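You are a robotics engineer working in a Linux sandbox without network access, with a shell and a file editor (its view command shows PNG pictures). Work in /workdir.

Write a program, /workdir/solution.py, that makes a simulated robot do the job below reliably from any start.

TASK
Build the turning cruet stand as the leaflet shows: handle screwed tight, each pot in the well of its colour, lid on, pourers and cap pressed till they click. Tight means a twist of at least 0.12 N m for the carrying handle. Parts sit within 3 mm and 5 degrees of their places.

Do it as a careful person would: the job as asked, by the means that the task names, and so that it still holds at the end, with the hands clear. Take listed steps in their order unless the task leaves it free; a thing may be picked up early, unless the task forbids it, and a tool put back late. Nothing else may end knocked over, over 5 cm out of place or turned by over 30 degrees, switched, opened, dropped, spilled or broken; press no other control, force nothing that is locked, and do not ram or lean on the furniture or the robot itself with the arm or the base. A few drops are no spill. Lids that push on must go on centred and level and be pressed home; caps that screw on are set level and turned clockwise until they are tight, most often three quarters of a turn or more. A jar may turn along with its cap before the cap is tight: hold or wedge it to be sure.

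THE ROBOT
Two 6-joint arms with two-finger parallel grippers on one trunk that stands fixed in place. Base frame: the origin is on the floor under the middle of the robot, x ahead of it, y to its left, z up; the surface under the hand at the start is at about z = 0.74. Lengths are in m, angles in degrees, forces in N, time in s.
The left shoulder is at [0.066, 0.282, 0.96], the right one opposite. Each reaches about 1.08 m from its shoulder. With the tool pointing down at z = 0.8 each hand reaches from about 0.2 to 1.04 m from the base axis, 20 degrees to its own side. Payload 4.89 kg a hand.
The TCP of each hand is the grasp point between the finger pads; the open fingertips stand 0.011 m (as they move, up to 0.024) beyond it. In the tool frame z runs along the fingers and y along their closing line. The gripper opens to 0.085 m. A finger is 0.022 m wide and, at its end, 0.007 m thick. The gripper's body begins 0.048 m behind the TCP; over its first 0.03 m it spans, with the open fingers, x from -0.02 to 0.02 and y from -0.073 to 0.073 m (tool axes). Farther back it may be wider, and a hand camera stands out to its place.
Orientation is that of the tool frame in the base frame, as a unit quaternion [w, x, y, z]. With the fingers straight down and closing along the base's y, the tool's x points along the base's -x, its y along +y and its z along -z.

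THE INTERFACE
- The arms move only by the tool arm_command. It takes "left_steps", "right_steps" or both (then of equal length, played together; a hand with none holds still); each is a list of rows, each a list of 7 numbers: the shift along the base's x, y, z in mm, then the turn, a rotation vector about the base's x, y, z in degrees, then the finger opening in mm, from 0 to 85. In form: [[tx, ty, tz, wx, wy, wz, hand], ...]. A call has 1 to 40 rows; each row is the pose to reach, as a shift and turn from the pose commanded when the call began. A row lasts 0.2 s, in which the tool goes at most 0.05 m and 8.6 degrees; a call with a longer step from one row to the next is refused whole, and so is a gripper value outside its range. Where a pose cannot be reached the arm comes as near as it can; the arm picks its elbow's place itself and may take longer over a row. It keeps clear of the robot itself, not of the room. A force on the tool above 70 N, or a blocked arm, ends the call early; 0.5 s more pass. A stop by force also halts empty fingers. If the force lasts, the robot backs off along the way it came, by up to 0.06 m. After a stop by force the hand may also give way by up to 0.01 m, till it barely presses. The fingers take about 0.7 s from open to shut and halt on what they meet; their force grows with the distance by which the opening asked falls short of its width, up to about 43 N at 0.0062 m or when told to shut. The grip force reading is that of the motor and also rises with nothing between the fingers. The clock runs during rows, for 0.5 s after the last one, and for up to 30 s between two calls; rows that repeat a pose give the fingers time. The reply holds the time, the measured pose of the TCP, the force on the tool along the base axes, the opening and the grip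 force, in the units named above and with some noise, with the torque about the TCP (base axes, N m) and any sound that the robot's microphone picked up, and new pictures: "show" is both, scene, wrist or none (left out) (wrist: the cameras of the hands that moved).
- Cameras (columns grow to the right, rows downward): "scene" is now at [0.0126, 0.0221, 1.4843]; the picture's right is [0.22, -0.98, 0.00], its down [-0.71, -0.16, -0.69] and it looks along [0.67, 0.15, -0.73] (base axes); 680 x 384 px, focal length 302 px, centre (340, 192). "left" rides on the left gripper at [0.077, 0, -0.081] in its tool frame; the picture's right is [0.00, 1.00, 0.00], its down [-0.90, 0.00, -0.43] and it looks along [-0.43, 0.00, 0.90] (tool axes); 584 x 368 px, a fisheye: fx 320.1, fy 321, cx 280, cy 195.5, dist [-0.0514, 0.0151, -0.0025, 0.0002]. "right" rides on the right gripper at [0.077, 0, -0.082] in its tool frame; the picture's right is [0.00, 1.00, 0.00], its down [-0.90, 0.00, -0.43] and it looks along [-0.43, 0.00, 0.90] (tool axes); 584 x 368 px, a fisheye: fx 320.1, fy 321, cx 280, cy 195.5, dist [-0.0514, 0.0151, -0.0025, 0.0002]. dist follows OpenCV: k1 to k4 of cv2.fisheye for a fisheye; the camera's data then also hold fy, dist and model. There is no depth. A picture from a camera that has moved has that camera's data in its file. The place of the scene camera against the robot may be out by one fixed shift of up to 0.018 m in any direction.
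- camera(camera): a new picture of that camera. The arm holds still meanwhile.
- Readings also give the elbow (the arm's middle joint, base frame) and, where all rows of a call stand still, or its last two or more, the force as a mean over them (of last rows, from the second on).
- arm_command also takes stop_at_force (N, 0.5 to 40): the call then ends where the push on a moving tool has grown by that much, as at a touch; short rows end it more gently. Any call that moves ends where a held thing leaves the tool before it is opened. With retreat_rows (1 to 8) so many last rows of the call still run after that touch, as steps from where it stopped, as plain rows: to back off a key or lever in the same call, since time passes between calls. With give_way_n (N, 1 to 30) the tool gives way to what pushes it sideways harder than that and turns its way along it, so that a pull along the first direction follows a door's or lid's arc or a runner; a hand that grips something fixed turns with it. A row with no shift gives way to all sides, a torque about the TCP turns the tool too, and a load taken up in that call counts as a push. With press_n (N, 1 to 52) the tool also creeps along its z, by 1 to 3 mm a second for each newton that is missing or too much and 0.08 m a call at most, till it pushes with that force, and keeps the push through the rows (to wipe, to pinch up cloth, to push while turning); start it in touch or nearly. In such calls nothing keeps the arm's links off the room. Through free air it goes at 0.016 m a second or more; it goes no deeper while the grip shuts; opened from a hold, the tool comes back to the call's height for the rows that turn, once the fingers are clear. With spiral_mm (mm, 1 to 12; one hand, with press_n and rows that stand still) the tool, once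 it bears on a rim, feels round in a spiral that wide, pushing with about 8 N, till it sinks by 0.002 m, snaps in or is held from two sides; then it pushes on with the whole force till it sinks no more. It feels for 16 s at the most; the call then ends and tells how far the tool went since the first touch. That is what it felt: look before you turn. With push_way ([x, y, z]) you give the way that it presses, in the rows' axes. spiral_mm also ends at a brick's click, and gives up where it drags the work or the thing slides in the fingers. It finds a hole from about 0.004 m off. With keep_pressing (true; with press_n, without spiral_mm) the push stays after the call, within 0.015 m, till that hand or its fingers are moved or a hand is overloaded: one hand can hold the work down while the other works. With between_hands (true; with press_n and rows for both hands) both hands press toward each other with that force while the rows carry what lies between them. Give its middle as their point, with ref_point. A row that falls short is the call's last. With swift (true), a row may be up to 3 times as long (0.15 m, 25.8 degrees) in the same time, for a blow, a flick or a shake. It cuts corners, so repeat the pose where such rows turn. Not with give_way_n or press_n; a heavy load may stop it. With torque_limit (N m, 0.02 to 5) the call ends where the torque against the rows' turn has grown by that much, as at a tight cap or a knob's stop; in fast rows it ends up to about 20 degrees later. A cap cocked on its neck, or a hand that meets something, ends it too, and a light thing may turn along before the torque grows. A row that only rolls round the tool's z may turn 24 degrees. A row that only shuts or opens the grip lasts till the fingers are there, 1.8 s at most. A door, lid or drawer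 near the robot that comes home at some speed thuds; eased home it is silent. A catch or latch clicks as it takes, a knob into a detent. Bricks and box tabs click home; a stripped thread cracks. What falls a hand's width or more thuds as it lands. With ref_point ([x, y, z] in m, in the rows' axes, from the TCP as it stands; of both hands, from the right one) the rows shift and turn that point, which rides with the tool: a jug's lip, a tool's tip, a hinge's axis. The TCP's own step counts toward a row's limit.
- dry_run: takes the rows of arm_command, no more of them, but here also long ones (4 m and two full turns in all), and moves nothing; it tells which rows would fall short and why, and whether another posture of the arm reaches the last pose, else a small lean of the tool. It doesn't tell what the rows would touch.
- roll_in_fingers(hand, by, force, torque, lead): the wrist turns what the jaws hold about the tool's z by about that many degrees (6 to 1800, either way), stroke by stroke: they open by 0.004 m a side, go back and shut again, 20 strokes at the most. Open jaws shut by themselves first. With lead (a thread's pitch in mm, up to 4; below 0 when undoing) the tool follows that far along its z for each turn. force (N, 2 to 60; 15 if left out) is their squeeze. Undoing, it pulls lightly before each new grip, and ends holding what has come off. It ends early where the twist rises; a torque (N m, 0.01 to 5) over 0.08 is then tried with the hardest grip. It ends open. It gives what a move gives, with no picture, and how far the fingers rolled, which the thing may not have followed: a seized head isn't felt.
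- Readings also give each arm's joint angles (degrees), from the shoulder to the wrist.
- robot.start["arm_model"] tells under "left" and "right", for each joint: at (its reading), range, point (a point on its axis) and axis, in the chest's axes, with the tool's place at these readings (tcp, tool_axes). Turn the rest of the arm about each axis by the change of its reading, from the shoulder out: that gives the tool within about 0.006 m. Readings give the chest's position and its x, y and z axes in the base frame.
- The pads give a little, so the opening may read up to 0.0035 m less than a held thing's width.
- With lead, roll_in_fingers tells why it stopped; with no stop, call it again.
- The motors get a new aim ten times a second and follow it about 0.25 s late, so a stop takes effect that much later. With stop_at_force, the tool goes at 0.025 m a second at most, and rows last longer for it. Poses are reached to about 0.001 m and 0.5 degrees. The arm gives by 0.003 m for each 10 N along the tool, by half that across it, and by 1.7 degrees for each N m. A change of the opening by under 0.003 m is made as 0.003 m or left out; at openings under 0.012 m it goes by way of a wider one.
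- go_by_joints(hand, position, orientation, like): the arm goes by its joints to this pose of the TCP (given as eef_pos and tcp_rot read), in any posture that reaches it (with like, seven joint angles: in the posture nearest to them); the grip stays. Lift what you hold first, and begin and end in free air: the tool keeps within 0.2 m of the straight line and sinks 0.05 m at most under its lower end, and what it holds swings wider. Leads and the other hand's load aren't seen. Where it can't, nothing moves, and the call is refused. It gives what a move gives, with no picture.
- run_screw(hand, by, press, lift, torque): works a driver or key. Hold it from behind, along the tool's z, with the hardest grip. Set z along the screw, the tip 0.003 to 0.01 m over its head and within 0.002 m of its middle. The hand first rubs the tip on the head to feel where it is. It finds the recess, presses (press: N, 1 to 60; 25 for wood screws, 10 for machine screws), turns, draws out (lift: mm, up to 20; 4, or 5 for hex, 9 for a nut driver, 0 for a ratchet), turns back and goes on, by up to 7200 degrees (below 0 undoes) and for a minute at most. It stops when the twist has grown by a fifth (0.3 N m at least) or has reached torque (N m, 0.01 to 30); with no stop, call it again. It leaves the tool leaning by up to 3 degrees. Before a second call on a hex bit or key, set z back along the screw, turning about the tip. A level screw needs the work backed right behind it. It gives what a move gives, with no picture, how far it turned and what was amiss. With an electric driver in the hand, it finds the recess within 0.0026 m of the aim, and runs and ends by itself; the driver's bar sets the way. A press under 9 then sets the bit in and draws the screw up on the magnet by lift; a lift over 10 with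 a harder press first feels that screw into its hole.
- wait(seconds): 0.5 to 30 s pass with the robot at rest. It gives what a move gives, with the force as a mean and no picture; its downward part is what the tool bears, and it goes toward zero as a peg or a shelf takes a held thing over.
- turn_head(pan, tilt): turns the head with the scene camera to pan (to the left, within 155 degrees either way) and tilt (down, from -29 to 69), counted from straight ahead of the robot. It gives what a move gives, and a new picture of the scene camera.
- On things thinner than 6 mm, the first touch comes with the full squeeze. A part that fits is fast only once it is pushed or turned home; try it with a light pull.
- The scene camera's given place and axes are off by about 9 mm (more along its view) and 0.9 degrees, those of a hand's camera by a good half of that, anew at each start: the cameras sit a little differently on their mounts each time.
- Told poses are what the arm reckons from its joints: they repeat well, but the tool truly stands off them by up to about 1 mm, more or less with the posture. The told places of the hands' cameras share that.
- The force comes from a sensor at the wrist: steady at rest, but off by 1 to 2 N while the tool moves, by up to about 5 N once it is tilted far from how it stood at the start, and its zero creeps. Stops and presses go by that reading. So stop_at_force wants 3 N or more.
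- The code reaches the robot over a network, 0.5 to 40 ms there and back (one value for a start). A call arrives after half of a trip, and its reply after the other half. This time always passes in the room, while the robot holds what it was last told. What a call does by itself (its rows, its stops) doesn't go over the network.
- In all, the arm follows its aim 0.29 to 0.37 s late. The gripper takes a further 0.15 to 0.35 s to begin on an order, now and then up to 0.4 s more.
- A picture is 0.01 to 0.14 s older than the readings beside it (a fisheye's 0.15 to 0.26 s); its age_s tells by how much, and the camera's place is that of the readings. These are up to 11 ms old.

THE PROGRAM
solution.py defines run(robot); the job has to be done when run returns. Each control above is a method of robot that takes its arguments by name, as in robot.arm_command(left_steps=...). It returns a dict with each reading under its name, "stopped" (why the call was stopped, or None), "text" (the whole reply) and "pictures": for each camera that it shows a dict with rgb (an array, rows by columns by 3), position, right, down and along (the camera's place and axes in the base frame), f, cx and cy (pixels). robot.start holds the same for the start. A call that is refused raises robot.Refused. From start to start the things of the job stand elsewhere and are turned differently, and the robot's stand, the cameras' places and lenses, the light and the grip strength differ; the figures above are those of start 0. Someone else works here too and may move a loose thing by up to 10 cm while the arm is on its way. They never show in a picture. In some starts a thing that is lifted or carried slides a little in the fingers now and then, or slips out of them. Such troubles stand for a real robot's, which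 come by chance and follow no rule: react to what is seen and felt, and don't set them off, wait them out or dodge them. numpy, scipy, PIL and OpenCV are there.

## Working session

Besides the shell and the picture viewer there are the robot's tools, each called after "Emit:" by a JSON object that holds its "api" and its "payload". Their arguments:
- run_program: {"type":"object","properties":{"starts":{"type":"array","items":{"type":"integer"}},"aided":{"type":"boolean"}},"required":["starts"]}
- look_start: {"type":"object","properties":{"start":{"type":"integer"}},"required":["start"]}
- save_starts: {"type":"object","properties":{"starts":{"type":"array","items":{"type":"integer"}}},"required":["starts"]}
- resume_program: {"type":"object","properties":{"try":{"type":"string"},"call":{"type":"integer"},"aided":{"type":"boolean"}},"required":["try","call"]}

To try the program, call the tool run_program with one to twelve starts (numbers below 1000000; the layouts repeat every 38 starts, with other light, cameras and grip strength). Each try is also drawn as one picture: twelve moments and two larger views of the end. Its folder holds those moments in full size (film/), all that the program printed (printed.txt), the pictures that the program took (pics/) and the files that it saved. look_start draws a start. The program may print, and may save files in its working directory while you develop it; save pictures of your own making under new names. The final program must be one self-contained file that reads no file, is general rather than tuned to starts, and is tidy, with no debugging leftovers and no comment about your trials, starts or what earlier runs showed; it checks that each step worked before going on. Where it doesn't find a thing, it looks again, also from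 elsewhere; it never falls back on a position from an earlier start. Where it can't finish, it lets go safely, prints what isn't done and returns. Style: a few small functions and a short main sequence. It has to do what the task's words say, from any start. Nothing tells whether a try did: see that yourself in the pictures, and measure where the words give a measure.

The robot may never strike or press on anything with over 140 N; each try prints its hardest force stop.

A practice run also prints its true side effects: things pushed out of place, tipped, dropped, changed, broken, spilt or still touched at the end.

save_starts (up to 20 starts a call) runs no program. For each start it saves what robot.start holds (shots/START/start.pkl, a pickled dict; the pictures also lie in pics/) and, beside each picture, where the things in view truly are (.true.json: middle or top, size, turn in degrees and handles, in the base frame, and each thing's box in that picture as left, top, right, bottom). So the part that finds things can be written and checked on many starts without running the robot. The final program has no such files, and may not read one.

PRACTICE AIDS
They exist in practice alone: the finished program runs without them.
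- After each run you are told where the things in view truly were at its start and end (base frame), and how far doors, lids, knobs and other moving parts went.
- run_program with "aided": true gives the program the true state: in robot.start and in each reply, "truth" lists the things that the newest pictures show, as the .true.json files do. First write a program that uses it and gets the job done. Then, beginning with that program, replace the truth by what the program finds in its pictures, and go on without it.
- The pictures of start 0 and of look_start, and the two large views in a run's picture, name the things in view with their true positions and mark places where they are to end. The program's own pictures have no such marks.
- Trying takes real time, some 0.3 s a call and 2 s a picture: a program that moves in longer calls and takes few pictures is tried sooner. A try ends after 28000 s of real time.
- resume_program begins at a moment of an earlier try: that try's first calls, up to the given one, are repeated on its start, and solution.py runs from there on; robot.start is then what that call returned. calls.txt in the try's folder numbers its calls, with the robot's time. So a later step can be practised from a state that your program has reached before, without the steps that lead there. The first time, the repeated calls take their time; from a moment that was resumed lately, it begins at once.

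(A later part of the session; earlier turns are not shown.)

```bash
cd /workdir && cat solution.py | sed -n 1,420p
```

```text
import heapq
import itertools
from collections import deque, namedtuple
from functools import cached_property, lru_cache

import cv2
import numpy as np
from scipy.spatial import cKDTree
from scipy.spatial.transform import Rotation

MM = 0.001
X, Y, Z = np.eye(3)
DOWN = np.diag([-1.0, 1.0, -1.0])


# ---------------------------------------------------------------- poses (4 x 4 matrices)

def unit(v):
    return v / np.maximum(np.linalg.norm(v, axis=-1, keepdims=True), 1e-12)


def turn(axis, degrees):
    return Rotation.from_rotvec(np.radians(degrees) * unit(np.asarray(axis, float))).as_matrix()


def pose(place=(0, 0, 0), axes=np.eye(3)):
    frame = np.eye(4)
    frame[:3, :3], frame[:3, 3] = axes, place
    return frame


def inverse(frame):
    return pose(-frame[:3, :3].T @ frame[:3, 3], frame[:3, :3].T)


def apply(frame, points):
    return np.asarray(points) @ frame[:3, :3].T + frame[:3, 3]


def shifted(frame, by):
    return pose(frame[:3, 3] + by, frame[:3, :3])


def nudge(step):
    """The small move that shifts by step[:3] and turns by the rotation vector step[3:]."""
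    return pose(step[:3], Rotation.from_rotvec(step[3:]).as_matrix())


def angle(a, b):
    return np.degrees(np.arccos(np.clip(np.sum(unit(a) * unit(b), axis=-1), -1, 1)))


def distance(a, b):
    return np.linalg.norm(a[:3, 3] - b[:3, 3])


def turned_between(a, b):
    return np.degrees(np.arccos(np.clip((np.sum(a[:3, :3] * b[:3, :3]) - 1) / 2, -1, 1)))


def swing(a, b):
    """The least rotation that takes direction a to direction b."""
    axis = np.cross(a, b)
    if np.linalg.norm(axis) < 1e-9:
        axis = np.cross(a, X if abs(a[0]) < 0.9 else Y)
    return turn(axis, angle(a, b))


def heading(degrees):
    return np.array([np.cos(np.radians(degrees)), np.sin(np.radians(degrees)), 0.0])


# ---------------------------------------------------------------- the parts' shapes

class Shape:
    """A turned solid, given by its outline in mm, and any further ones on it, each as ((x, y) of its axis, outline).

    An outline runs from the bottom round the outside to the top, as (radius, height) corners;
    a word among them sets the colour of the faces that follow.
    """

    def __init__(self, body, *extras):
        faces, colours, corners = [], [], []
        for axis, outline in (((0, 0), body), *extras):
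            last, first = None, len(faces)
            for item in outline:
                if isinstance(item, str):
                    colour = item
                    continue
                if last is not None:
                    faces.append([*axis, *last, *item])
                    colours.append(colour)
                last = item
            corners += [(i, i + 1) for i in range(first, len(faces) - 1)]
        faces, self.colours = np.array(faces, float) * MM, np.array(colours)
        self.axis, self.start, self.run = faces[:, :2], faces[:, 2:4], faces[:, 4:] - faces[:, 2:4]
        self.length = np.linalg.norm(self.run, axis=1)
        self.normal = unit(self.run[:, ::-1] * [1, -1])
        self.radius, self.height = faces[:, [2, 4]].max(), faces[:, [3, 5]].max()
        self.middle = np.array([0, 0, self.height / 2])
        self.bound = np.hypot(self.radius, self.height / 2)
        self.rims = self.sample_rims(corners)
        self.skin, self.skin_normal, self.skin_colour = self.sample_skin()
        self.colour = max(colours, key=list(self.skin_colour).count)
        self.heart = self.skin[self.skin_colour == self.colour, 2].mean() * Z

    def on_face(self, face, along, bearing):
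        """Points and normals of the given faces."""
        r, z = (self.start[face] + along[:, None] * self.run[face]).T
        out = np.stack([np.cos(bearing), np.sin(bearing)], 1)
        return (np.c_[self.axis[face] + r[:, None] * out, z],
                np.c_[self.normal[face, :1] * out, self.normal[face, 1]])

    def sample_rims(self, corners):
        rows = []
        for a, b in corners:
            count = int(np.clip(self.start[b, 0] * 2 * np.pi / (2 * MM), 16, 72))
            bend = self.run[a, 0] * self.run[b, 1] - self.run[a, 1] * self.run[b, 0]
            sharp = self.normal[a] @ self.normal[b] < 0.6 or self.colours[a] != self.colours[b]
            rows += [(a, b, 2 * np.pi * k / count, bend > 0, sharp) for k in range(count)]
        a, b, bearing, convex, sharp = (np.array(column) for column in zip(*rows))
        points, before = self.on_face(a, np.ones(len(a)), bearing)
        after = self.on_face(b, np.zeros(len(b)), bearing)[1]
        tangent = np.c_[-np.sin(bearing), np.cos(bearing), 0 * bearing]
        return points, tangent, before, after, convex, sharp, a, b

    def sample_skin(self):
        area = 2 * np.pi * (self.start[:, 0] + self.run[:, 0] / 2) * self.length
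        spacing = max(2.5 * MM, np.sqrt(area.sum() / 700))
        counts = np.ceil(area / spacing ** 2).astype(int) + 3
        face = np.repeat(np.arange(len(area)), counts)
        along = np.concatenate([(np.arange(n) + 0.5) / n for n in counts])
        return (*self.on_face(face, along, 2.39996 * np.arange(len(face))), self.colours[face])

    def hit(self, eye, rays):
        """For each ray from the eye: at what multiple of its length it meets the solid."""
        slope = rays[:, :2] / np.where(np.abs(rays[:, 2:]) < 1e-7, 1e-7, rays[:, 2:])
        rise = self.start[:, 1] - eye[2]
        ax, ay = (eye[i] - self.axis[:, i] + slope[:, i, None] * rise for i in (0, 1))
        bx, by = (slope[:, i, None] * self.run[:, 1] for i in (0, 1))
        a = bx * bx + by * by - self.run[:, 0] ** 2
        b = ax * bx + ay * by - self.start[:, 0] * self.run[:, 0]
        c = ax * ax + ay * ay - self.start[:, 0] ** 2
        best = np.full(a.shape, np.inf)
        with np.errstate(all='ignore'):
            root = np.sqrt(b * b - a * c)
            for along in ((-b - root) / a, (-b + root) / a):
                far = (rise + along * self.run[:, 1]) / rays[:, 2:]
                best = np.where((along >= 0) & (along <= 1) & (far > 0) & (far < best), far, best)
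        return best.min(1)

    def contour(self, eye):
        """The edges that the eye sees: their points, tangents, outward normals and colours, and which are outlines."""
        points, tangent, before, after, convex, sharp, a, b = self.rims
        sees_a, sees_b = (np.sum(n * (eye - points), 1) > 0 for n in (before, after))
        outline = convex & (sees_a != sees_b)
        use = outline | (sharp & sees_a & sees_b)
        rims = (points[use], tangent[use], unit(before + after)[use], self.colours[np.where(sees_a, a, b)[use]], outline[use])

        offset = eye[:2] - self.axis
        with np.errstate(all='ignore'):
            lean = self.normal[:, 1] * (eye[2] - self.start[:, 1]) / self.normal[:, 0]
            spread = np.arccos((self.start[:, 0] - lean) / np.linalg.norm(offset, axis=1))
        counts = np.where(np.isfinite(spread) & (self.normal[:, 0] > 0), np.ceil(self.length / (2 * MM)), 0).astype(int)
        face = np.tile(np.repeat(np.arange(len(counts)), counts), 2)
        along = np.tile(np.concatenate([(np.arange(n) + 0.5) / max(n, 1) for n in counts]), 2)
        bearing = np.arctan2(offset[face, 1], offset[face, 0]) + np.repeat([1, -1], len(face) // 2) * spread[face]
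        points, normal = self.on_face(face, along, bearing)
        tangent = unit(self.on_face(face, along + 1, bearing)[0] - points)
        sides = (points, tangent, normal, self.colours[face], np.ones(len(face), bool))

        edges = [np.concatenate(pair) for pair in zip(rims, sides)]
        seen = self.hit(eye, edges[0] + 0.3 * MM * edges[2] - eye) > 1
        return [column[seen] for column in edges]


class Sheet:
    """A flat face of one colour, given by its corners in mm, anticlockwise as seen from its front."""

    def __init__(self, colour, *corners):
        self.colour, self.corners = colour, np.array(corners + corners[:1]) * MM
        self.middle, self.half = self.corners[1:].mean(0), np.ptp(self.corners, axis=0)[:2] / 2

    def contour(self, eye):
        points = np.concatenate([np.linspace(a, b, 62)[1:-1] for a, b in zip(self.corners, self.corners[1:])])
        tangent = np.repeat(unit(np.diff(self.corners, axis=0)), 60, axis=0)
        normal = np.cross(tangent, np.cross(tangent[0], tangent[60]))
        return points, tangent, normal, np.full(len(points), self.colour), np.ones(len(points), bool)


def cup(colour, radius):
    return [colour, (0, 5), (radius + 2.5, 5), (radius + 2.5, 16.6), (radius, 16.6), (radius, 7), (0, 7)]


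def cruet(colour):
    return Shape([colour, (0, 0), (20, 0), (22, 2), (22, 50), (20.1, 55.4), (17, 60.6), (11.5, 65), (11.5, 74), (12.8, 76.3),
                  (12.8, 78), (9, 78), (9, 60), (0, 60)])


TABLE, BOARD = 0.740, 0.752
WELLS = {'pot': (39.6, 39.6), 'holder': (-39.6, 39.6), 'soy': (-39.6, -39.6), 'vinegar': (39.6, -39.6)}
SOCKETS = ((-90, 140), (-70, -160), (-70, -210))
SHAPES = {
    'board': Sheet('board', (168.3, -369, 12), (168.3, 369, 12), (-168.3, 369, 12), (-168.3, -369, 12)),
    'leaflet': Sheet('white', (0, 0, 2), (138, 0, 265), (138, 420, 265), (0, 420, 2)),
    'socket': Shape(['board', (9, 0), (12, 0), (12, 14), (9, 14), (9, 0)]),
    'foot': Shape(['dark', (0, 0), (75, 0), (75, 6), (50, 14), (28, 20), (5.9, 20),
                   'steel', (5.9, 68.7), (3.9, 68.7), (3.9, 80), (2.8, 81), (0, 81)]),
    'ring': Shape(['steel', (7.8, 0), (25, 0), (26, 1), (26, 8.8), (24.8, 10), (7.8, 10), (7.8, 0)]),
    'turntable': Shape(['bamboo', (7.5, 0), (86, 0), (86, 5.5), (16, 5.5), (16, 37.6), (14.2, 39.5), (7.5, 39.5), (7.5, 0)],
                       (WELLS['pot'], cup('red', 25.5)), (WELLS['holder'], cup('green', 17.5)),
                       (WELLS['soy'], cup('brown', 23.5)), (WELLS['vinegar'], cup('white', 23.5))),
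    'handle': Shape(['steel', (0, 0), (8.6, 0), (8.6, 14), (6.3, 16), (6.3, 58.6), 'brown', (11.4, 58.6), (14.4, 61.4),
                     (14.4, 80), (10.6, 84), (0, 84)]),
    'holder': Shape(['green', (0, 0), (15, 0), (16, 1), (16, 49.6), (13.2, 49.6), (13.2, 58), (11.4, 58),
                     'bamboo', (11.4, 58.8), (0, 58.8)]),
    'pot': Shape(['red', (0, 0), (21.6, 0), (24, 2), (24, 40.7), (22.7, 42), (20.8, 42), (20.2, 26), (0, 26)]),
    'soy': cruet('brown'),
    'vinegar': cruet('white'),
    'pourer': Shape(['steel', (0, 0), (6.2, 0), (7.5, 2), (7.5, 8.8), (12.5, 8.8), (12.5, 18.8), (4.5, 21), (2.8, 36), (0, 36)]),
    'lid': Shape(['red', (0, 0), (17, 0), (19.5, 8), (24, 8), (24, 9.3), (8, 17), (8, 26.7), (4.3, 30), (0, 30)]),
    'cap': Shape(['green', (0, 16), (14.5, 16), (14.5, 0), (16.8, 0), (16.8, 16.6), (14.2, 18.8), (1.8, 18.8), 'dark', (0, 18.8)]),
}

# Where the fingers take a part: its width there, the heights of the grip and of the two ends of the straight wall,
# and how far at most the fingertips pass the grip's middle.
Hold = namedtuple('Hold', 'width height low high bite')
HOLDS = {kind: Hold(*np.array(sizes) * MM) for kind, sizes in {
    'foot': (11.8, 56, 20, 68, 12), 'ring': (52, 6, 0, 10, 3.5), 'turntable': (32, 29, 6, 37, 8), 'handle': (30, 70, 61, 80, 9),
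    'holder': (32, 40, 1, 49, 9), 'pot': (48, 33, 2, 40, 7), 'soy': (44, 42, 2, 50, 10), 'vinegar': (44, 42, 2, 50, 10),
    'pourer': (25, 15, 9, 19, 4), 'lid': (16, 23.5, 16, 27, 5), 'cap': (34, 10, 0, 17, 5)}.items()}

# In the leaflet's order: what each part goes on, how high above that one's underside it ends up,
# and how far above its seat it first meets it.
Seat = namedtuple('Seat', 'host height depth')
SEATS = {name: Seat(host, height * MM, depth * MM) for name, (host, height, depth) in {
    'ring': ('foot', 20, 61), 'turntable': ('foot', 30, 51), 'handle': ('foot', 75, 6),
    'holder': ('turntable', 7, 9.6), 'pot': ('turntable', 7, 9.6), 'vinegar': ('turntable', 7, 9.6), 'soy': ('turntable', 7, 9.6),
    'pourer': ('vinegar', 69, 9), 'pourer 2': ('soy', 69, 9), 'lid': ('pot', 35, 7), 'cap': ('holder', 50, 9)}.items()}
THREAD_LENGTH, THREAD_PITCH = 5 * MM, 1.25 * MM

# The tilts at which a part comes to rest on its side, and those at which it can be put down; from 50 the lid rights itself.
LYING = {'soy': (90,), 'vinegar': (90,), 'holder': (90,), 'pot': (90,), 'cap': (90,), 'pourer': (90, 54.4, 119.4), 'handle': (84.5,),
         'lid': (133,), 'ring': (), 'turntable': (), 'foot': ()}
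PLACEABLE = dict({kind: (0, *tilts[:1]) for kind, tilts in LYING.items()}, lid=(0, 50, 133))


class Thing:
    """One of the shapes at a pose."""

    def __init__(self, kind, frame):
        self.kind, self.shape, self.frame = kind, SHAPES[kind], frame

    @property
    def middle(self):
        return apply(self.frame, self.shape.middle)

    @property
    def axis(self):
        return self.frame[:3, 2]

    @property
    def tilt(self):
        return angle(self.axis, Z)

    @property
    def skin(self):
        return apply(self.frame, self.shape.skin)

# ---------------------------------------------------------------- pictures and the fit of shapes to them

GAMMA = 2.2
BOARD_LIGHT = np.float32([0.4, 0.8, 1.35])
# Logarithms of red over green, blue over green and brightness, in a picture whose board has BOARD_LIGHT: means, spreads.
COLOURS = {
    'board': ((-0.65, 0.5, -0.25), (0.1, 0.08, 0.4)), 'table': ((-0.05, -0.15, -0.05), (0.06, 0.05, 0.35)),
    'bamboo': ((0.45, -0.85, 0), (0.15, 0.2, 0.7)), 'brown': ((0.55, -0.3, -1.3), (0.2, 0.18, 0.7)),
    'red': ((1.8, -0.15, -1.3), (0.5, 0.3, 0.9)), 'green': ((-1.35, -0.8, 0), (0.25, 0.25, 0.8)),
    'dark': ((-0.14, 0.1, -2.3), (0.1, 0.1, 0.5)), 'steel': ((-0.15, 0, 0.4), (0.16, 0.16, 1)),
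    'white': ((-0.08, -0.12, 0.9), (0.08, 0.08, 0.4)), 'cloth': ((0.38, -1.85, 0.7), (0.12, 0.25, 0.5)),
}


def fingertip(gap):
    """How far the fingertips stand beyond the TCP at this opening."""
    return np.sqrt(0.0572 ** 2 - (gap / 2 - 0.0055) ** 2) - 0.033


def finger_boxes(gap):
    """Boxes in the tool frame round the fingers and their links, as (low corner, high corner)."""
    tip, half = fingertip(gap), gap / 2
    boxes = [([-0.0125, half - 0.001, -0.03], [0.0125, half + 0.009, tip + 0.001]),
             ([-0.009, half, -0.03], [0.009, half + 0.017, tip - 0.002]),
             ([-0.02, half - 0.004, -0.08], [0.02, 0.075, tip - 0.036])]
    return np.array(boxes + [([a[0], -b[1], a[2]], [b[0], -a[1], b[2]]) for a, b in boxes])


def board_light(light, last):
    """The board's colour in a picture or, if that hardly shows it, the one last seen."""
    blueness = np.log((light[..., 2] + 0.004) / (light[..., 0] + 0.004))
    bluest = np.median(light[blueness > np.percentile(blueness, 97) - 0.4], axis=0) + 1e-4
    return bluest if bluest[2] / bluest[0] > 0.6 * last[2] / last[0] else last


class View:
    """One picture of a hand's camera, with the hand's pose and opening at that time."""

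    def __init__(self, picture, hand):
        self.hand, self.tool, self.gap = hand, hand.tool, hand.gap
        self.focal, self.centre = np.array([picture['f'], picture['fy']]), np.array([picture['cx'], picture['cy']])
        self.bend = np.array(picture['dist'])
        self.rgb = np.asarray(picture['rgb'])
        self.size = np.array(self.rgb.shape[1::-1])
        self.light = (self.rgb.astype(np.float32) / 255) ** GAMMA
        self.board_light = hand.board_light = board_light(self.light[::2, ::2], hand.board_light)

    @property
    def camera(self):
        return self.tool @ self.hand.mount

    @cached_property
    def colours(self):
        """For each colour, how likely each pixel is to show it."""
        red, green, blue = cv2.split(np.log(cv2.GaussianBlur(self.light, (0, 0), 0.7) * (BOARD_LIGHT / self.board_light) + 0.03))
        look = np.dstack([red - green, blue - green, green])
        odds = {name: (1 + np.sum(((look - np.float32(mean)) / np.float32(spread)) ** 2, -1) / 6) ** -4.5 / np.prod(spread)
                for name, (mean, spread) in COLOURS.items()}
        rough = cv2.GaussianBlur(np.abs(green - cv2.GaussianBlur(green, (0, 0), 3)), (0, 0), 1.5)
        odds['table'] /= 1 + (rough / 0.05) ** 6
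        total = sum(odds.values()) + 0.2
        shares = {name: (value / total).astype(np.float32) for name, value in odds.items()}
        return dict(shares, steel=shares['steel'] + shares['white'], white=shares['white'] + 0.6 * shares['steel'])

    @cached_property
    def grain(self):
        """For each pixel, how sharply the picture changes near it and across which line, as a doubled angle."""
        level = np.log(cv2.GaussianBlur(self.light, (0, 0), 0.8) + 0.03)
        slope = (cv2.Sobel(level, -1, 1, 0) + 1j * cv2.Sobel(level, -1, 0, 1)) / 8
        doubled = np.sum(slope ** 2, -1) / (np.sum(np.abs(slope) ** 2, -1) + 0.07 ** 2)
        return cv2.GaussianBlur(np.float32(np.dstack([doubled.real, doubled.imag])), (0, 0), 1.2)

    def shares(self, colours, pixels):
        """How likely the pixels are to show the colours, which are given one for each row."""
        shares = np.zeros(pixels.shape[:-1])
        for colour in set(colours):
            shares[colours == colour] = sample(self.colours[colour], pixels[colours == colour])[..., 0]
        return shares

    def pixels(self, points):
        local = apply(inverse(self.camera), points)
        off = np.maximum(np.hypot(local[..., 0], local[..., 1]), 1e-9)
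        theta = np.arctan2(off, local[..., 2])
        bent = theta * np.polyval([*self.bend[::-1], 1], theta ** 2)
        return self.centre + self.focal * local[..., :2] * (bent / off)[..., None]

    def rays(self, pixels):
        flat = (np.asarray(pixels, float) - self.centre) / self.focal
        theta = bent = np.maximum(np.linalg.norm(flat, axis=-1), 1e-9)
        for _ in range(6):
            theta = bent / np.polyval([*self.bend[::-1], 1], theta ** 2)
        local = np.concatenate([flat * (np.sin(theta) / bent)[..., None], np.cos(theta)[..., None]], -1)
        return local @ self.camera[:3, :3].T

    def shows(self, points, others=()):
        """Which points are in the picture, hidden neither by the fingers nor by the other things."""
        pixels, eye = self.pixels(points), self.camera[:3, 3]
        seen = np.all((pixels > 6) & (pixels < self.size - 7), -1)
        seen &= np.linalg.norm(pixels - self.centre, axis=-1) < 310
        rays = points - eye + 1e-12
        faces = (finger_boxes(self.gap) - self.hand.mount[:3, 3])[:, :, None] / (rays @ self.tool[:3, :3])
        seen &= np.all(faces.min(1).max(-1) > np.minimum(faces.max(1).min(-1), 1), axis=0)
        ways = unit(rays)
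        for thing in others:
            to_middle = thing.middle - eye
            close = seen & ((ways @ to_middle) ** 2 > to_middle @ to_middle - thing.shape.bound ** 2)
            if close.any():
                seen[close] = thing.shape.hit(apply(inverse(thing.frame), eye), rays[close] @ thing.frame[:3, :3]) > 0.99
        return seen


def sample(image, pixels):
    count = pixels.size // 2
    grid = np.resize(np.float32(pixels), (count // 256 + 1, 256, 2))
    values = cv2.remap(image, grid, None, cv2.INTER_LINEAR, borderMode=cv2.BORDER_REPLICATE)
    return values.reshape(grid.size // 2, -1)[:count].reshape(*pixels.shape[:-1], image[0, 0].size)


def contrast(change):
    grey = change.mean(-1, keepdims=True)
    return 60 * np.sqrt(0.5 * grey[..., 0] ** 2 + np.sum((change - grey) ** 2, -1))


def model_edges(view, thing, others):
    """The thing's edge points that the picture shows: their places, pixels, directions across the edge in the picture,
    how far their pixels move that way as they shift, their colours, and which of them are outlines."""
    points, tangent, normal, colours, outline = thing.shape.contour(apply(inverse(thing.frame), view.camera[:3, 3]))
    points, tangent, normal = apply(thing.frame, points), tangent @ thing.frame[:3, :3].T, normal @ thing.frame[:3, :3].T
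    pixels = view.pixels(points)
    rates = (view.pixels(points[:, None] + 1e-5 * np.eye(3)) - pixels[:, None]) / 1e-5
    across = unit(np.einsum('ni,nij->nj', tangent, rates))[:, ::-1] * [1, -1]
    across[np.einsum('ni,nij,nj->n', normal, rates, across) < 0] *= -1
    seen = view.shows(points, others)
    return [column[seen] for column in (points, pixels, across, np.einsum('nij,nj->ni', rates, across), colours, outline)]


def find_edges(view, thing, reach, others=()):
    """Matches the thing's edges to the picture's, within about reach pixels; from afar, to where its colours end.

    Returns the edge points, how their pixels move across the edge as they shift, the pixel misses, weights and colours.
    """
    points, pixels, across, rates, colours, outline = model_edges(view, thing, others)
    if not len(points):
        return points, points, np.zeros(0), np.zeros(0), colours
    by_colour, along = reach > 4, across[:, ::-1] * [1, -1]
    steps = np.arange(-np.ceil(2 * reach) - 2, np.ceil(2 * reach) + 2.1, 0.5)
    line = pixels[:, None] + steps[:, None] * across[:, None]
    if by_colour:
        share = view.shares(colours, line)
        strength = np.maximum(15 * (share[:, :-3] - share[:, 3:]), 0)
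    else:
```

```bash
cd /workdir && cat src/e_arm.py src/h_work.py
```

```text
# ---------------------------------------------------------------- the arms

UPPER_ARM, FOREARM, FULL_STRETCH, WIDE_OPEN = 0.425, 0.392, 0.810, 0.085
UNDERSIDE = np.array([np.cos(dip) * heading(bearing) - np.sin(dip) * Z
                      for dip, step in ((0, 30), (0.6, 36), (1.15, 60)) for bearing in range(0, 360, step)])


class Trouble(Exception):
    """A step went wrong."""


def tool_axes(angles):
    return turn(Z, angles[0]) @ Rotation.from_euler('YXZ', angles[1:], degrees=True).as_matrix() @ DOWN


def facing(place, bearing):
    """The tool pose with the fingers straight down and the camera looking along the bearing."""
    return pose(place, turn(Z, bearing) @ DOWN)


def backed(tool, by):
    return shifted(tool, -by * tool[:3, 2])


def box_points(low, high, spacing):
    """Points on the faces of a box."""
    lines = [np.linspace(a, b, int(np.ceil((b - a) / spacing)) + 1) for a, b in zip(low, high)]
    points = np.stack(np.meshgrid(*lines), -1).reshape(-1, 3)
    return points[np.any((points == low) | (points == high), 1)]


@lru_cache
def gripper_points(*gaps):
    """Points on the gripper and its camera, in the tool frame, with the fingers at each of the openings."""
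    boxes = [([-0.024, -0.045, -0.105], [0.024, 0.045, -0.046], 0.016), ([-0.04, -0.04, -0.2], [0.04, 0.04, -0.1], 0.027),
             ([0.05, -0.022, -0.125], [0.105, 0.022, -0.072], 0.016), ([-0.058, -0.022, -0.12], [-0.03, 0.022, -0.079], 0.016)]
    for gap, side in itertools.product(gaps, (1, -1)):
        tip, half = fingertip(gap), gap / 2
        for x, y, z, spacing in ((0.011, (half, half + 0.007), (tip - 0.008, tip), 0.004),
                                 (0.011, (half, half + 0.014), (tip - 0.036, tip - 0.007), 0.008),
                                 (0.02, (half, max(half + 0.032, 0.05)), (-0.095, tip - 0.04), 0.016)):
            boxes.append(([-x, min(np.multiply(y, side)), z[0]], [x, max(np.multiply(y, side)), z[1]], spacing))
    return np.concatenate([box_points(*box) for box in boxes])


class Hand:
    """One arm with its gripper and camera, and the load that it holds (a Thing posed in the tool frame) by a width."""

    def __init__(self, robot, name):
        self.robot, self.name, self.side = robot, name, 1 if name == 'left' else -1
        self.shoulder = np.array([0.06, 0.42 * self.side, 0.96])
        self.home = facing([0.42, 0.36 if name == 'left' else -0.45, 1.12], 0)
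        self.read(robot.start)
        self.aim, self.opening, self.load, self.width, self.clicked = self.tool, WIDE_OPEN, None, 0, False
        picture = robot.start['pictures'][name]
        axes = Rotation.from_matrix(np.transpose([picture['right'], picture['down'], picture['along']])).as_matrix()
        self.mount, self.board_light = inverse(self.tool) @ pose(picture['position'], axes), np.ones(3, np.float32)

    def read(self, reply):
        turned = Rotation.from_quat(np.roll(reply[self.name + '_tcp_rot'], -1))
        self.tool = pose(reply[self.name + '_eef_pos'], turned.as_matrix())
        self.gap, self.reply = reply[self.name + '_finger_gap'], reply

    def carried(self, tool=None):
        """The load as it lies in the room."""
        return Thing(self.load.kind, (self.tool if tool is None else tool) @ self.load.frame)

    def posture(self, tool):
        """The angles (swivel, pitch, lean, roll) that bring the tool there, and the three wrist joints' places."""
        last = tool[:3, 3] - 0.242 * tool[:3, 2]
        x, y = (last - self.shoulder)[:2]
        swivel = np.degrees(np.arctan2(y, x) + self.side * np.arcsin(min(0.134 / np.hypot(x, y), 1)))
        ahead = heading(swivel)
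        aside = np.array([-ahead[1], ahead[0], 0])
        local = np.array([ahead, aside, Z]) @ tool[:3, :3] @ DOWN
        pitch = np.arctan2(local[0, 2], local[2, 2])
        middle = last - 0.1 * (np.cos(pitch) * ahead - np.sin(pitch) * Z)
        rest = np.degrees([pitch, -np.arcsin(np.clip(local[1, 2], -1, 1)), np.arctan2(local[1, 0], local[1, 1])])
        return np.array([swivel, *rest]), np.array([middle + 0.134 * self.side * aside, middle, last])

    def stretch(self, tool):
        return np.linalg.norm(self.posture(tool)[1][0] - self.shoulder)

    def strain(self, tool):
        """How awkward the pose is for the arm; infinite where it can't be reached."""
        (_, pitch, lean, roll), wrist = self.posture(tool)
        stretch = np.linalg.norm(wrist[0] - self.shoulder)
        if stretch > FULL_STRETCH - 0.002 or abs(roll) > 165 or abs(lean) > 65 or wrist[:, 0].min() < 0.2:
            return np.inf
        return 0.02 * abs(roll) + 0.1 * abs(lean) + 400 * max(stretch - 0.785, 0) + 300 * max(0.26 - wrist[:, 0].min(), 0)

    def arm_points(self, tool):
        """Points on the wrist and the forearm."""
        wrist = self.posture(tool)[1]
        span = wrist[0] - self.shoulder
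        along = min((span @ span + UPPER_ARM ** 2 - FOREARM ** 2) / (2 * np.linalg.norm(span)), UPPER_ARM)
        elbow = self.shoulder + along * unit(span) + np.sqrt(UPPER_ARM ** 2 - along ** 2) * unit(Z - span * span[2] / (span @ span))
        centres = np.r_[np.linspace(wrist[0], elbow, 6), [wrist[:2].mean(0)], wrist[1:]]
        return (centres[:, None] + 0.065 * UNDERSIDE).reshape(-1, 3)

    def within_reach(self, tool):
        """The pose, drawn toward the shoulder if it's too far away."""
        while (excess := self.stretch(tool) - FULL_STRETCH) > 0:
            tool = shifted(tool, (excess + MM) * unit((self.shoulder - tool[:3, 3]) * [1, 1, 0]))
        return tool

    def line(self, start, goal, step=0.04):
        """Poses along a straight way, on which the wrist never winds past its limits."""
        first, last = self.posture(start)[0], self.posture(goal)[0]
        shift, change = goal[:3, 3] - start[:3, 3], last - first
        count = int(max(np.linalg.norm(shift) / step, (abs(change[0] + change[3]) + np.abs(change[1:3]).sum()) / 7.5)) + 1
        while True:
            way = [start] + [self.within_reach(pose(start[:3, 3] + t * shift, tool_axes(first + t * change)))
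                             for t in np.linspace(0, 1, count + 1)[1:]]
            if all(turned_between(a, b) < 8 and distance(a, b) < 0.048 for a, b in zip(way, way[1:])):
                return way[1:]
            count += 1

    def rows(self, way):
        turns = Rotation.from_matrix([tool[:3, :3] @ self.aim[:3, :3].T for tool in way]).as_rotvec(degrees=True)
        for last, this in zip(turns, turns[1:]):
            this -= 360 * unit(this) * (np.linalg.norm(this - last) > 180)
        rows = np.c_[[(tool - self.aim)[:3, 3] / MM for tool in way], turns, [self.opening / MM] * len(way)]
        return {self.name + '_steps': rows.tolist()}

    def can_reach(self, *goals):
        """Whether the robot itself finds that the arm gets to each of the goals in turn."""
        way = [tool for start, goal in zip((self.aim, *goals), goals) for tool in self.line(start, goal)[::-4][::-1]]
        return 'fall short' not in self.robot.dry_run(**self.rows(way[:40]))['text']

    def follow(self, way, **options):
        """Goes through the poses; returns why the arm stopped early, if it did."""
        for part in (way[i:i + 40] for i in range(0, len(way), 40)):
            self.read(self.robot.arm_command(**self.rows(part), **options))
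            self.clicked |= any(sound in self.reply['text'] for sound in ('snap', 'click'))
            self.aim = self.tool if self.reply['stopped'] or 'press_n' in options else part[-1]
            if self.load and self.gap < self.width - 0.005:
                self.read(self.robot.wait(seconds=1.5))
                self.load, self.width = self.load if self.gap > 0.004 else None, self.gap
                raise Trouble('a part has slipped')
            if self.reply['stopped']:
                return self.reply['stopped']

    def move(self, *goals, step=0.04):
        """Goes to each goal in turn and comes to rest; where the arm has given way, it makes that good."""
        for allowed in (0.0015, 0.004):
            way = [self.aim]
            for goal in goals:
                way += self.line(way[-1], goal, step) + [self.within_reach(goal)]
            if stopped := self.follow(way[1:] + way[-1:]):
                raise Trouble(f'the {self.name} arm was stopped: {stopped}')
            if distance(self.tool, self.aim) < allowed and turned_between(self.tool, self.aim) < 800 * allowed:
                return
            self.aim, goals = self.tool, goals[-1:]
        raise Trouble(f'the {self.name} arm fell short')

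    def feel(self, start, shift, force, step):
        """Goes to the start and slowly on by the shift, until it touches something; returns how much of that was left."""
        goal = shifted(start, shift)
        if not self.follow(self.line(self.aim, start, 0.005) + [start] + self.line(start, goal, step) + [goal], stop_at_force=force):
            return 0
        left = (goal - self.tool)[:3, 3] @ unit(shift)
        self.aim = shifted(goal, -left * unit(shift))
        return left

    def set_fingers(self, opening):
        self.opening = opening
        self.follow([self.aim] * 2)

    def look(self):
        return View(self.robot.camera(camera=self.name)['pictures'][self.name], self)


# ---------------------------------------------------------------- getting about and looking

CLEAR = 0.96
# Where each hand takes its pictures of the bench: how far left of the board's middle, and along which bearing.
LOOKOUTS = {'left': ((0.1, 90), (0.32, 90), (0.36, -90), (0.12, -90)), 'right': ((-0.12, -90), (-0.34, -90), (-0.38, 90), (-0.14, 90))}


def rise(hand):
    if hand.aim[2, 3] < CLEAR - 0.005:
        hand.move(shifted(hand.aim, (CLEAR - hand.aim[2, 3]) * Z))


def go_over(scene, hand, goal):
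    if not (stops := way_over(scene, hand, goal)):
        raise Trouble(f'there is no free way for the {hand.name} hand')
    hand.move(*stops)


def park(scene, hand):
    if distance(hand.aim, hand.home) > 0.01:
        go_over(scene, hand, hand.home)


def make_way(scene, hand):
    park(scene, next(other for other in scene.hands if other is not hand))


def survey(scene, ahead=0):
    """Pictures of the whole bench, taken along a line so far ahead of the board's middle."""
    views = []
    for hand in scene.hands:
        make_way(scene, hand)
        hand.opening = WIDE_OPEN
        for aside, bearing in LOOKOUTS[hand.name]:
            if stops := way_over(scene, hand, facing([*(scene.board.middle[:2] + [ahead, aside]), CLEAR], bearing)):
                hand.move(*stops)
                views.append(hand.look())
    return views


def first_look(left, right):
    """Finds the board, from several places if need be, and then all that lies on and round it."""
    right.move(right.home)
    for place in ((0.5, 0.15, 1.12), (0.45, 0.3, 1.2), (0.6, 0, 1.2)):
        left.move(facing(place, 0))
        if board := rough_board(left.look()):
            scene = Scene([left, right], board)
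            scene.take_stock(survey(scene))
            return scene
    raise Trouble('the board is not to be seen')


def look_again(scene):
    """Finds the stand and the loose parts anew, from further places while something is missing."""
    views = []
    for ahead in (0, -0.16, 0.08):
        views += survey(scene, ahead)
        stand_seen = scene.locate_stand(views)
        scene.locate_loose(views)
        if stand_seen and len(scene.parts) == len(PARTS):
            return


# ---------------------------------------------------------------- taking parts and putting them down

def gets_to(scene, hand, tool):
    """Whether there is a free way to the pose, and the robot itself finds it within reach."""
    make_way(scene, hand)
    return way_over(scene, hand, backed(tool, APPROACH)) and hand.can_reach(backed(tool, APPROACH), tool)


def reachable(scene, hand, tools):
    for tool in itertools.islice(tools, 30):
        if gets_to(scene, hand, tool):
            return tool
    raise Trouble(f'the {hand.name} hand finds no place for its load')


def alike(a, b):
    return a.hand is b.hand and distance(a.tool, b.tool) < 0.015 and turned_between(a.tool, b.tool) < 20


def best_grasp(scene, name, to_seat):
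    """The best grasp that a hand gets to, apart from those that have lately failed; None if there is none."""
    no_good = list(scene.failed)
    for grasp in grasps(scene, name, to_seat):
        if not any(alike(grasp, other) for other in no_good):
            if gets_to(scene, grasp.hand, grasp.tool):
                return grasp
            no_good.append(grasp)


def pick(scene, name, grasp):
    """Goes to the part, sees whether it still lies there and grips it; if it has shifted a little, only notes where to."""
    hand, before = grasp.hand, scene.parts[name].frame
    scene.failed.append(grasp)
    hand.set_fingers(grasp.opening)
    go_over(scene, hand, backed(grasp.tool, APPROACH))
    if not scene.sharpen([hand.look()], name):
        raise Trouble(f'the {name} is no longer where it was')
    tool = scene.parts[name].frame @ inverse(before) @ grasp.tool
    if (distance(tool, grasp.tool) > 0.008 or turned_between(tool, grasp.tool) > 12
            or approach_cost(Room(scene, name), hand, tool, grasp.opening, grasp.width) == np.inf):
        scene.failed.pop()
        return rise(hand)
    if hand.feel(backed(tool, APPROACH), APPROACH * tool[:3, 2], 6, 0.005) > 0.003:
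        raise Trouble(f'the fingers met something on their way to the {name}')
    hand.set_fingers(0)
    if not -0.0045 < hand.gap - grasp.width < 0.003:
        hand.set_fingers(grasp.opening)
        raise Trouble(f'the fingers did not shut on the {name} as they should')
    hand.load, hand.width, scene.held = Thing(kind_of(name), inverse(hand.aim) @ scene.parts[name].frame), grasp.width, name
    scene.failed.clear()


def carry(scene, hand, goal):
    """Brings the load to the goal, minding that it may slide in the fingers, and sees how it lies in them; returns that picture."""
    hand.move(shifted(hand.aim, 0.02 * Z), step=0.01)
    go_over(scene, hand, shifted(goal, SLIDE * Z))
    hand.feel(hand.aim, (goal - hand.aim)[:3, 3], 5, 0.005)
    view = hand.look()
    scene.locate_load(view, hand)
    return view


def let_go(scene, hand, spare):
    scene.parts[scene.held], scene.held, hand.load = hand.carried(), None, None
    hand.set_fingers(hand.width + spare)


def draw_back(hand):
    """Takes the open fingers off a part and lifts the hand; returns a picture of the part."""
    hand.move(backed(hand.aim, APPROACH), step=0.02)
    view = hand.look()
    rise(hand)
    return view


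def put_down(scene, hand, name, tilt):
    """Puts the load down gently at a free place, standing or lying."""
    spots = free_spots(scene, name, hand.carried().middle, bool(tilt))
    tool = reachable(scene, hand, (tool for _, tool in placings(scene, Room(scene), hand, hand.load, hand.width, tilt, spots)))
    planned = hand.carried(tool)
    carry(scene, hand, shifted(tool, 0.025 * Z))
    tool = aligned(tool[:3, :3], hand.load, planned.frame[:3, 3], planned.axis)
    hand.feel(shifted(tool, 0.006 * Z), -0.016 * Z, 4, 0.002)
    let_go(scene, hand, 0.016)
    view = draw_back(hand)
    scene.parts[name] = scene.settle([view], scene.parts[name], scene.things(name))
    if not scene.sharpen([view], name, SURE):
        raise Trouble(f'the {name} did not stay where it was put')


# ---------------------------------------------------------------- building the stand

HOVER, TWIST, ROUND_THE_SPOUT = 0.015, 0.2, 0.013
FASTENERS = ('handle', 'pourer', 'cap')
FEELERS = [0 * X, 0 * X] + [radius * heading(bearing) for radius in (0.0016, 0.003) for bearing in (0, 180, 60, 240, 120, 300)]


def sight_seat(scene, view, name):
    """Sharpens the place of the part's seat, unless the part hides it."""
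    if name != 'turntable' and not scene.locate_stand([view]):
        raise Trouble('the stand is no longer where it was')
    if (host := SEATS[name].host) in WELLS:
        fit([view], scene.parts[host], IN_THE_WELL, scene.in_sight(host), reaches=(3, 2, 1.5, 1.2, 1.2))


def hover_over_seat(scene, hand, name):
    for _ in range(3):
        tool = reachable(scene, hand, seatings(scene, hand, name))
        sight_seat(scene, carry(scene, hand, shifted(tool, (SEATS[name].depth + HOVER) * Z)), name)
        if kind_of(name) in FASTENERS and angle(hand.load.axis, -Z) > 5:
            raise Trouble(f'the {name} lies askew in the fingers')
        if distance(aligned(tool[:3, :3], hand.load, scene.seat(name)), tool) < 0.012:
            return
    raise Trouble(f'the seat of the {name} does not keep still')


def insert(scene, hand, name):
    """Lowers the load onto its seat; where it catches on the rim, looks again and then feels round about."""
    depth = SEATS[name].depth
    hover_over_seat(scene, hand, name)
    for count, offset in enumerate(FEELERS):
        tool = aligned(hand.aim[:3, :3], hand.load, scene.seat(name) + offset)
        if not hand.feel(shifted(tool, (depth + 0.005) * Z), -(depth + 0.012) * Z, 4, 0.003):
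            break
        if hand.carried().frame[2, 3] < scene.seat(name)[2] + 0.003:
            return
        hand.move(shifted(tool, (depth + 0.008) * Z), step=0.01)
        if count % 3 == 0:
            view = hand.look()
            scene.locate_load(view, hand, 1.1)
            sight_seat(scene, view, name)
    hand.move(shifted(tool, (depth + HOVER) * Z), step=0.01)
    raise Trouble(f'the {name} does not go onto its seat')


def press_home(hand, part):
    """Presses on the part's top with the fingertips, harder and harder; tells whether it has clicked."""
    above = pose([*part.middle[:2], hand.aim[2, 3] + 0.02], swing(hand.aim[:3, 2], -Z) @ hand.aim[:3, :3])
    hand.move(above, step=0.01)
    hand.set_fingers(ROUND_THE_SPOUT)
    hand.feel(above, -0.025 * Z, 4, 0.003)
    for force in (14, 22, 30, 38, 46, 52):
        if not hand.clicked:
            hand.follow([hand.aim] * 5, press_n=force)
    return hand.clicked


def screw_tight(scene, hand):
    """Rolls the handle until the twist rises; tells whether that was at the end of the thread."""
    for _ in range(4):
        hand.read(hand.robot.roll_in_fingers(hand=hand.name, by=720, force=25, torque=TWIST, lead=THREAD_PITCH / MM))
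        hand.aim = hand.tool
        scene.screwed_in = min(scene.screwed_in + THREAD_PITCH * hand.reply['fingers rolled'] / 360, THREAD_LENGTH)
        if 'torque asked for' in (hand.reply['stopped'] or ''):
            return scene.screwed_in > 0.7 * THREAD_LENGTH
    scene.screwed_in = 0
    return False


def mount(scene, hand, name):
    """Puts the load on its seat, and makes it fast or sees that it sits there."""
    hand.clicked, kind = False, kind_of(name)
    if not scene.on_seat(name, hand.carried(), 0.007):
        insert(scene, hand, name)
    home = kind == 'handle' and screw_tight(scene, hand)
    let_go(scene, hand, 0.012)
    part = scene.parts[name]
    part.frame = pose([*part.frame[:2, 3], scene.seat(name)[2]], swing(part.axis, Z) @ part.frame[:3, :3])
    if kind in ('pourer', 'cap'):
        home = press_home(hand, part)
    view = draw_back(hand)
    if kind not in FASTENERS:
        home = scene.sharpen([view], name) and scene.on_seat(name, scene.parts[name])
    if not home:
        raise Trouble(f'the {name} is not home')
    scene.count_as_mounted(name)


def move_part(scene, name, to_seat):
    """Takes the part once, to its seat or to a better place; if it's hemmed in, moves its nearest neighbour instead."""
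    for other in [name, *scene.neighbours(name, 0.11)[:2]]:
        if grasp := best_grasp(scene, other, to_seat and other == name):
            pick(scene, other, grasp)
            if grasp.hand.load and grasp.tilt is None:
                mount(scene, grasp.hand, other)
            elif grasp.hand.load:
                put_down(scene, grasp.hand, other, grasp.tilt)
            return
    scene.failed.clear()
    raise Trouble(f'there is no way to grip the {name}')


def work_on(scene, name):
    """Makes one move toward mounting the part: the foot must stand level and in reach, with room for the turntable."""
    if missing := {'foot', 'turntable', name} - set(scene.parts):
        raise Trouble(f'the {min(missing)} is not to be seen')
    crowding = scene.neighbours('foot', 0.14)
    if kind_of(name) not in FASTENERS and scene.on_seat(name, scene.parts[name], 0.003):
        scene.count_as_mounted(name)
    elif not scene.mounted and (scene.parts['foot'].tilt > 2 or not fitters(scene)):
        move_part(scene, 'foot', False)
    elif name == 'turntable' and crowding and crowding[0] != name:
        move_part(scene, crowding[0], False)
    else:
        move_part(scene, name, True)


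def come_clear(scene):
    """After trouble, puts down what a hand still holds and lifts the hands."""
    for hand in scene.hands:
        if hand.load and scene.on_seat(scene.held, hand.carried(), 0.007):
            let_go(scene, hand, 0.012)
        if hand.load:
            put_down(scene, hand, scene.held, PLACEABLE[hand.load.kind][-1 if angle(hand.load.axis, -Z) > 67 else 0])
        elif hand.aim[2, 3] < CLEAR - 0.005:
            draw_back(hand)
    scene.held = None


def add_part(scene, robot, name):
    """Works until the part is mounted, and after any trouble looks the bench over again; tells whether it is."""
    in_doubt, patience = len(scene.parts) < len(PARTS), 12
    while patience > 0 and name not in scene.mounted:
        try:
            if in_doubt:
                come_clear(scene)
                look_again(scene)
            work_on(scene, name)
            in_doubt = False
        except (Trouble, robot.Refused) as trouble:
            print(f'While at the {name}: {trouble}.')
            in_doubt = True
        patience -= 1 if name in scene.parts else 4
    return name in scene.mounted


def stand_back(scene):
    """Lowers whatever is still held until it touches, lets go of it and parks the hands."""
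    for hand in scene.hands:
        if hand.load:
            hand.feel(hand.aim, (TABLE - hand.aim[2, 3]) * Z, 4, 0.005)
            let_go(scene, hand, 0.016)
            draw_back(hand)
        rise(hand)
    for hand in scene.hands:
        park(scene, hand)


def run(robot):
    to_do = list(SEATS)
    try:
        scene = first_look(Hand(robot, 'left'), Hand(robot, 'right'))
        while to_do and add_part(scene, robot, to_do[0]):
            to_do.pop(0)
        stand_back(scene)
    except (Trouble, robot.Refused) as trouble:
        print(f'Stopped: {trouble}.')
    print('Not done: ' + ', '.join(to_do) if to_do else 'The cruet stand is built.')
```

```bash
cd /workdir && ls runs/024_start1028; cat runs/024_start1028/printed.txt; wc runs/024_start1028/calls.txt; tail -60 runs/024_start1028/calls.txt | cut -c1-260
```

```text
calls.txt
film
film.png
pics
printed.txt
solution.py
While at the pourer 2: the pourer 2 is no longer where it was.
While at the pourer 2: the left arm was stopped: stopped in row 4 (left hand): the held thing left the tool; the commanded pose is now the measured one.
While at the pourer 2: the left arm was stopped: stopped in row 5 (left hand): the held thing left the tool; the commanded pose is now the measured one.
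While at the pourer 2: the left arm was stopped: stopped in row 5 (left hand): the held thing left the tool; the commanded pose is now the measured one.
While at the pourer 2: the left arm was stopped: stopped in row 5 (left hand): the held thing left the tool; the commanded pose is now the measured one.
While at the pourer 2: the left arm was stopped: stopped in row 5 (left hand): the held thing left the tool; the commanded pose is now the measured one.
While at the pourer 2: the left arm was stopped: stopped in row 5 (left hand): the held thing left the tool; the commanded pose is now the measured one.
While at the pourer 2: the pourer 2 is not home.
While at the pourer 2: the left arm was stopped: stopped in row 5 (left hand): the held thing left the tool; the commanded pose is now the measured one.
While at the pourer 2: the pourer 2 is not home.
While at the pourer 2: the left arm was stopped: stopped in row 5 (left hand): the held thing left the tool; the commanded pose is now the measured one.
Not done: pourer 2, lid, cap
  628  2512 14280 runs/024_start1028/calls.txt
569 1413.4 s arm_command
570 1413.4 s camera
571 1422.5 s arm_command
572 1422.7 s dry_run
573 1424.7 s arm_command
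574 1429.9 s arm_command
575 1429.9 s camera
576 1433.5 s arm_command
577 1434.9 s arm_command
578 1436.3 s arm_command
579 1437.9 s arm_command
580 1439.3 s arm_command
581 1441.5 s arm_command
582 1443.1 s arm_command
583 1444.7 s arm_command
584 1447.2 s arm_command
585 1448.8 s arm_command
586 1450.5 s arm_command
587 1452.1 s arm_command
588 1454.3 s arm_command
589 1455.7 s arm_command
590 1455.7 s camera
591 1457.0 s arm_command
592 1463.3 s arm_command
593 1463.4 s camera
594 1466.6 s arm_command
595 1466.6 s camera
596 1473.6 s arm_command
597 1473.6 s camera
598 1477.0 s arm_command
599 1477.0 s camera
600 1482.4 s arm_command
601 1488.0 s arm_command
602 1488.0 s camera
603 1491.2 s arm_command
604 1491.2 s camera
605 1498.0 s arm_command
606 1498.0 s camera
607 1501.2 s arm_command
608 1501.3 s camera
609 1510.2 s arm_command
610 1510.4 s dry_run
611 1512.0 s arm_command
612 1517.1 s arm_command
613 1517.2 s camera
614 1520.8 s arm_command
615 1522.2 s arm_command
616 1523.6 s arm_command
617 1525.2 s arm_command
618 1526.8 s arm_command
619 1528.9 s arm_command
620 1530.5 s arm_command
621 1532.1 s arm_command
622 1533.7 s arm_command
623 1535.9 s arm_command
624 1537.5 s arm_command
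625 1539.9 s arm_command
626 1541.1 s arm_command
627 1542.3 s arm_command
628 1547.5 s arm_command
```

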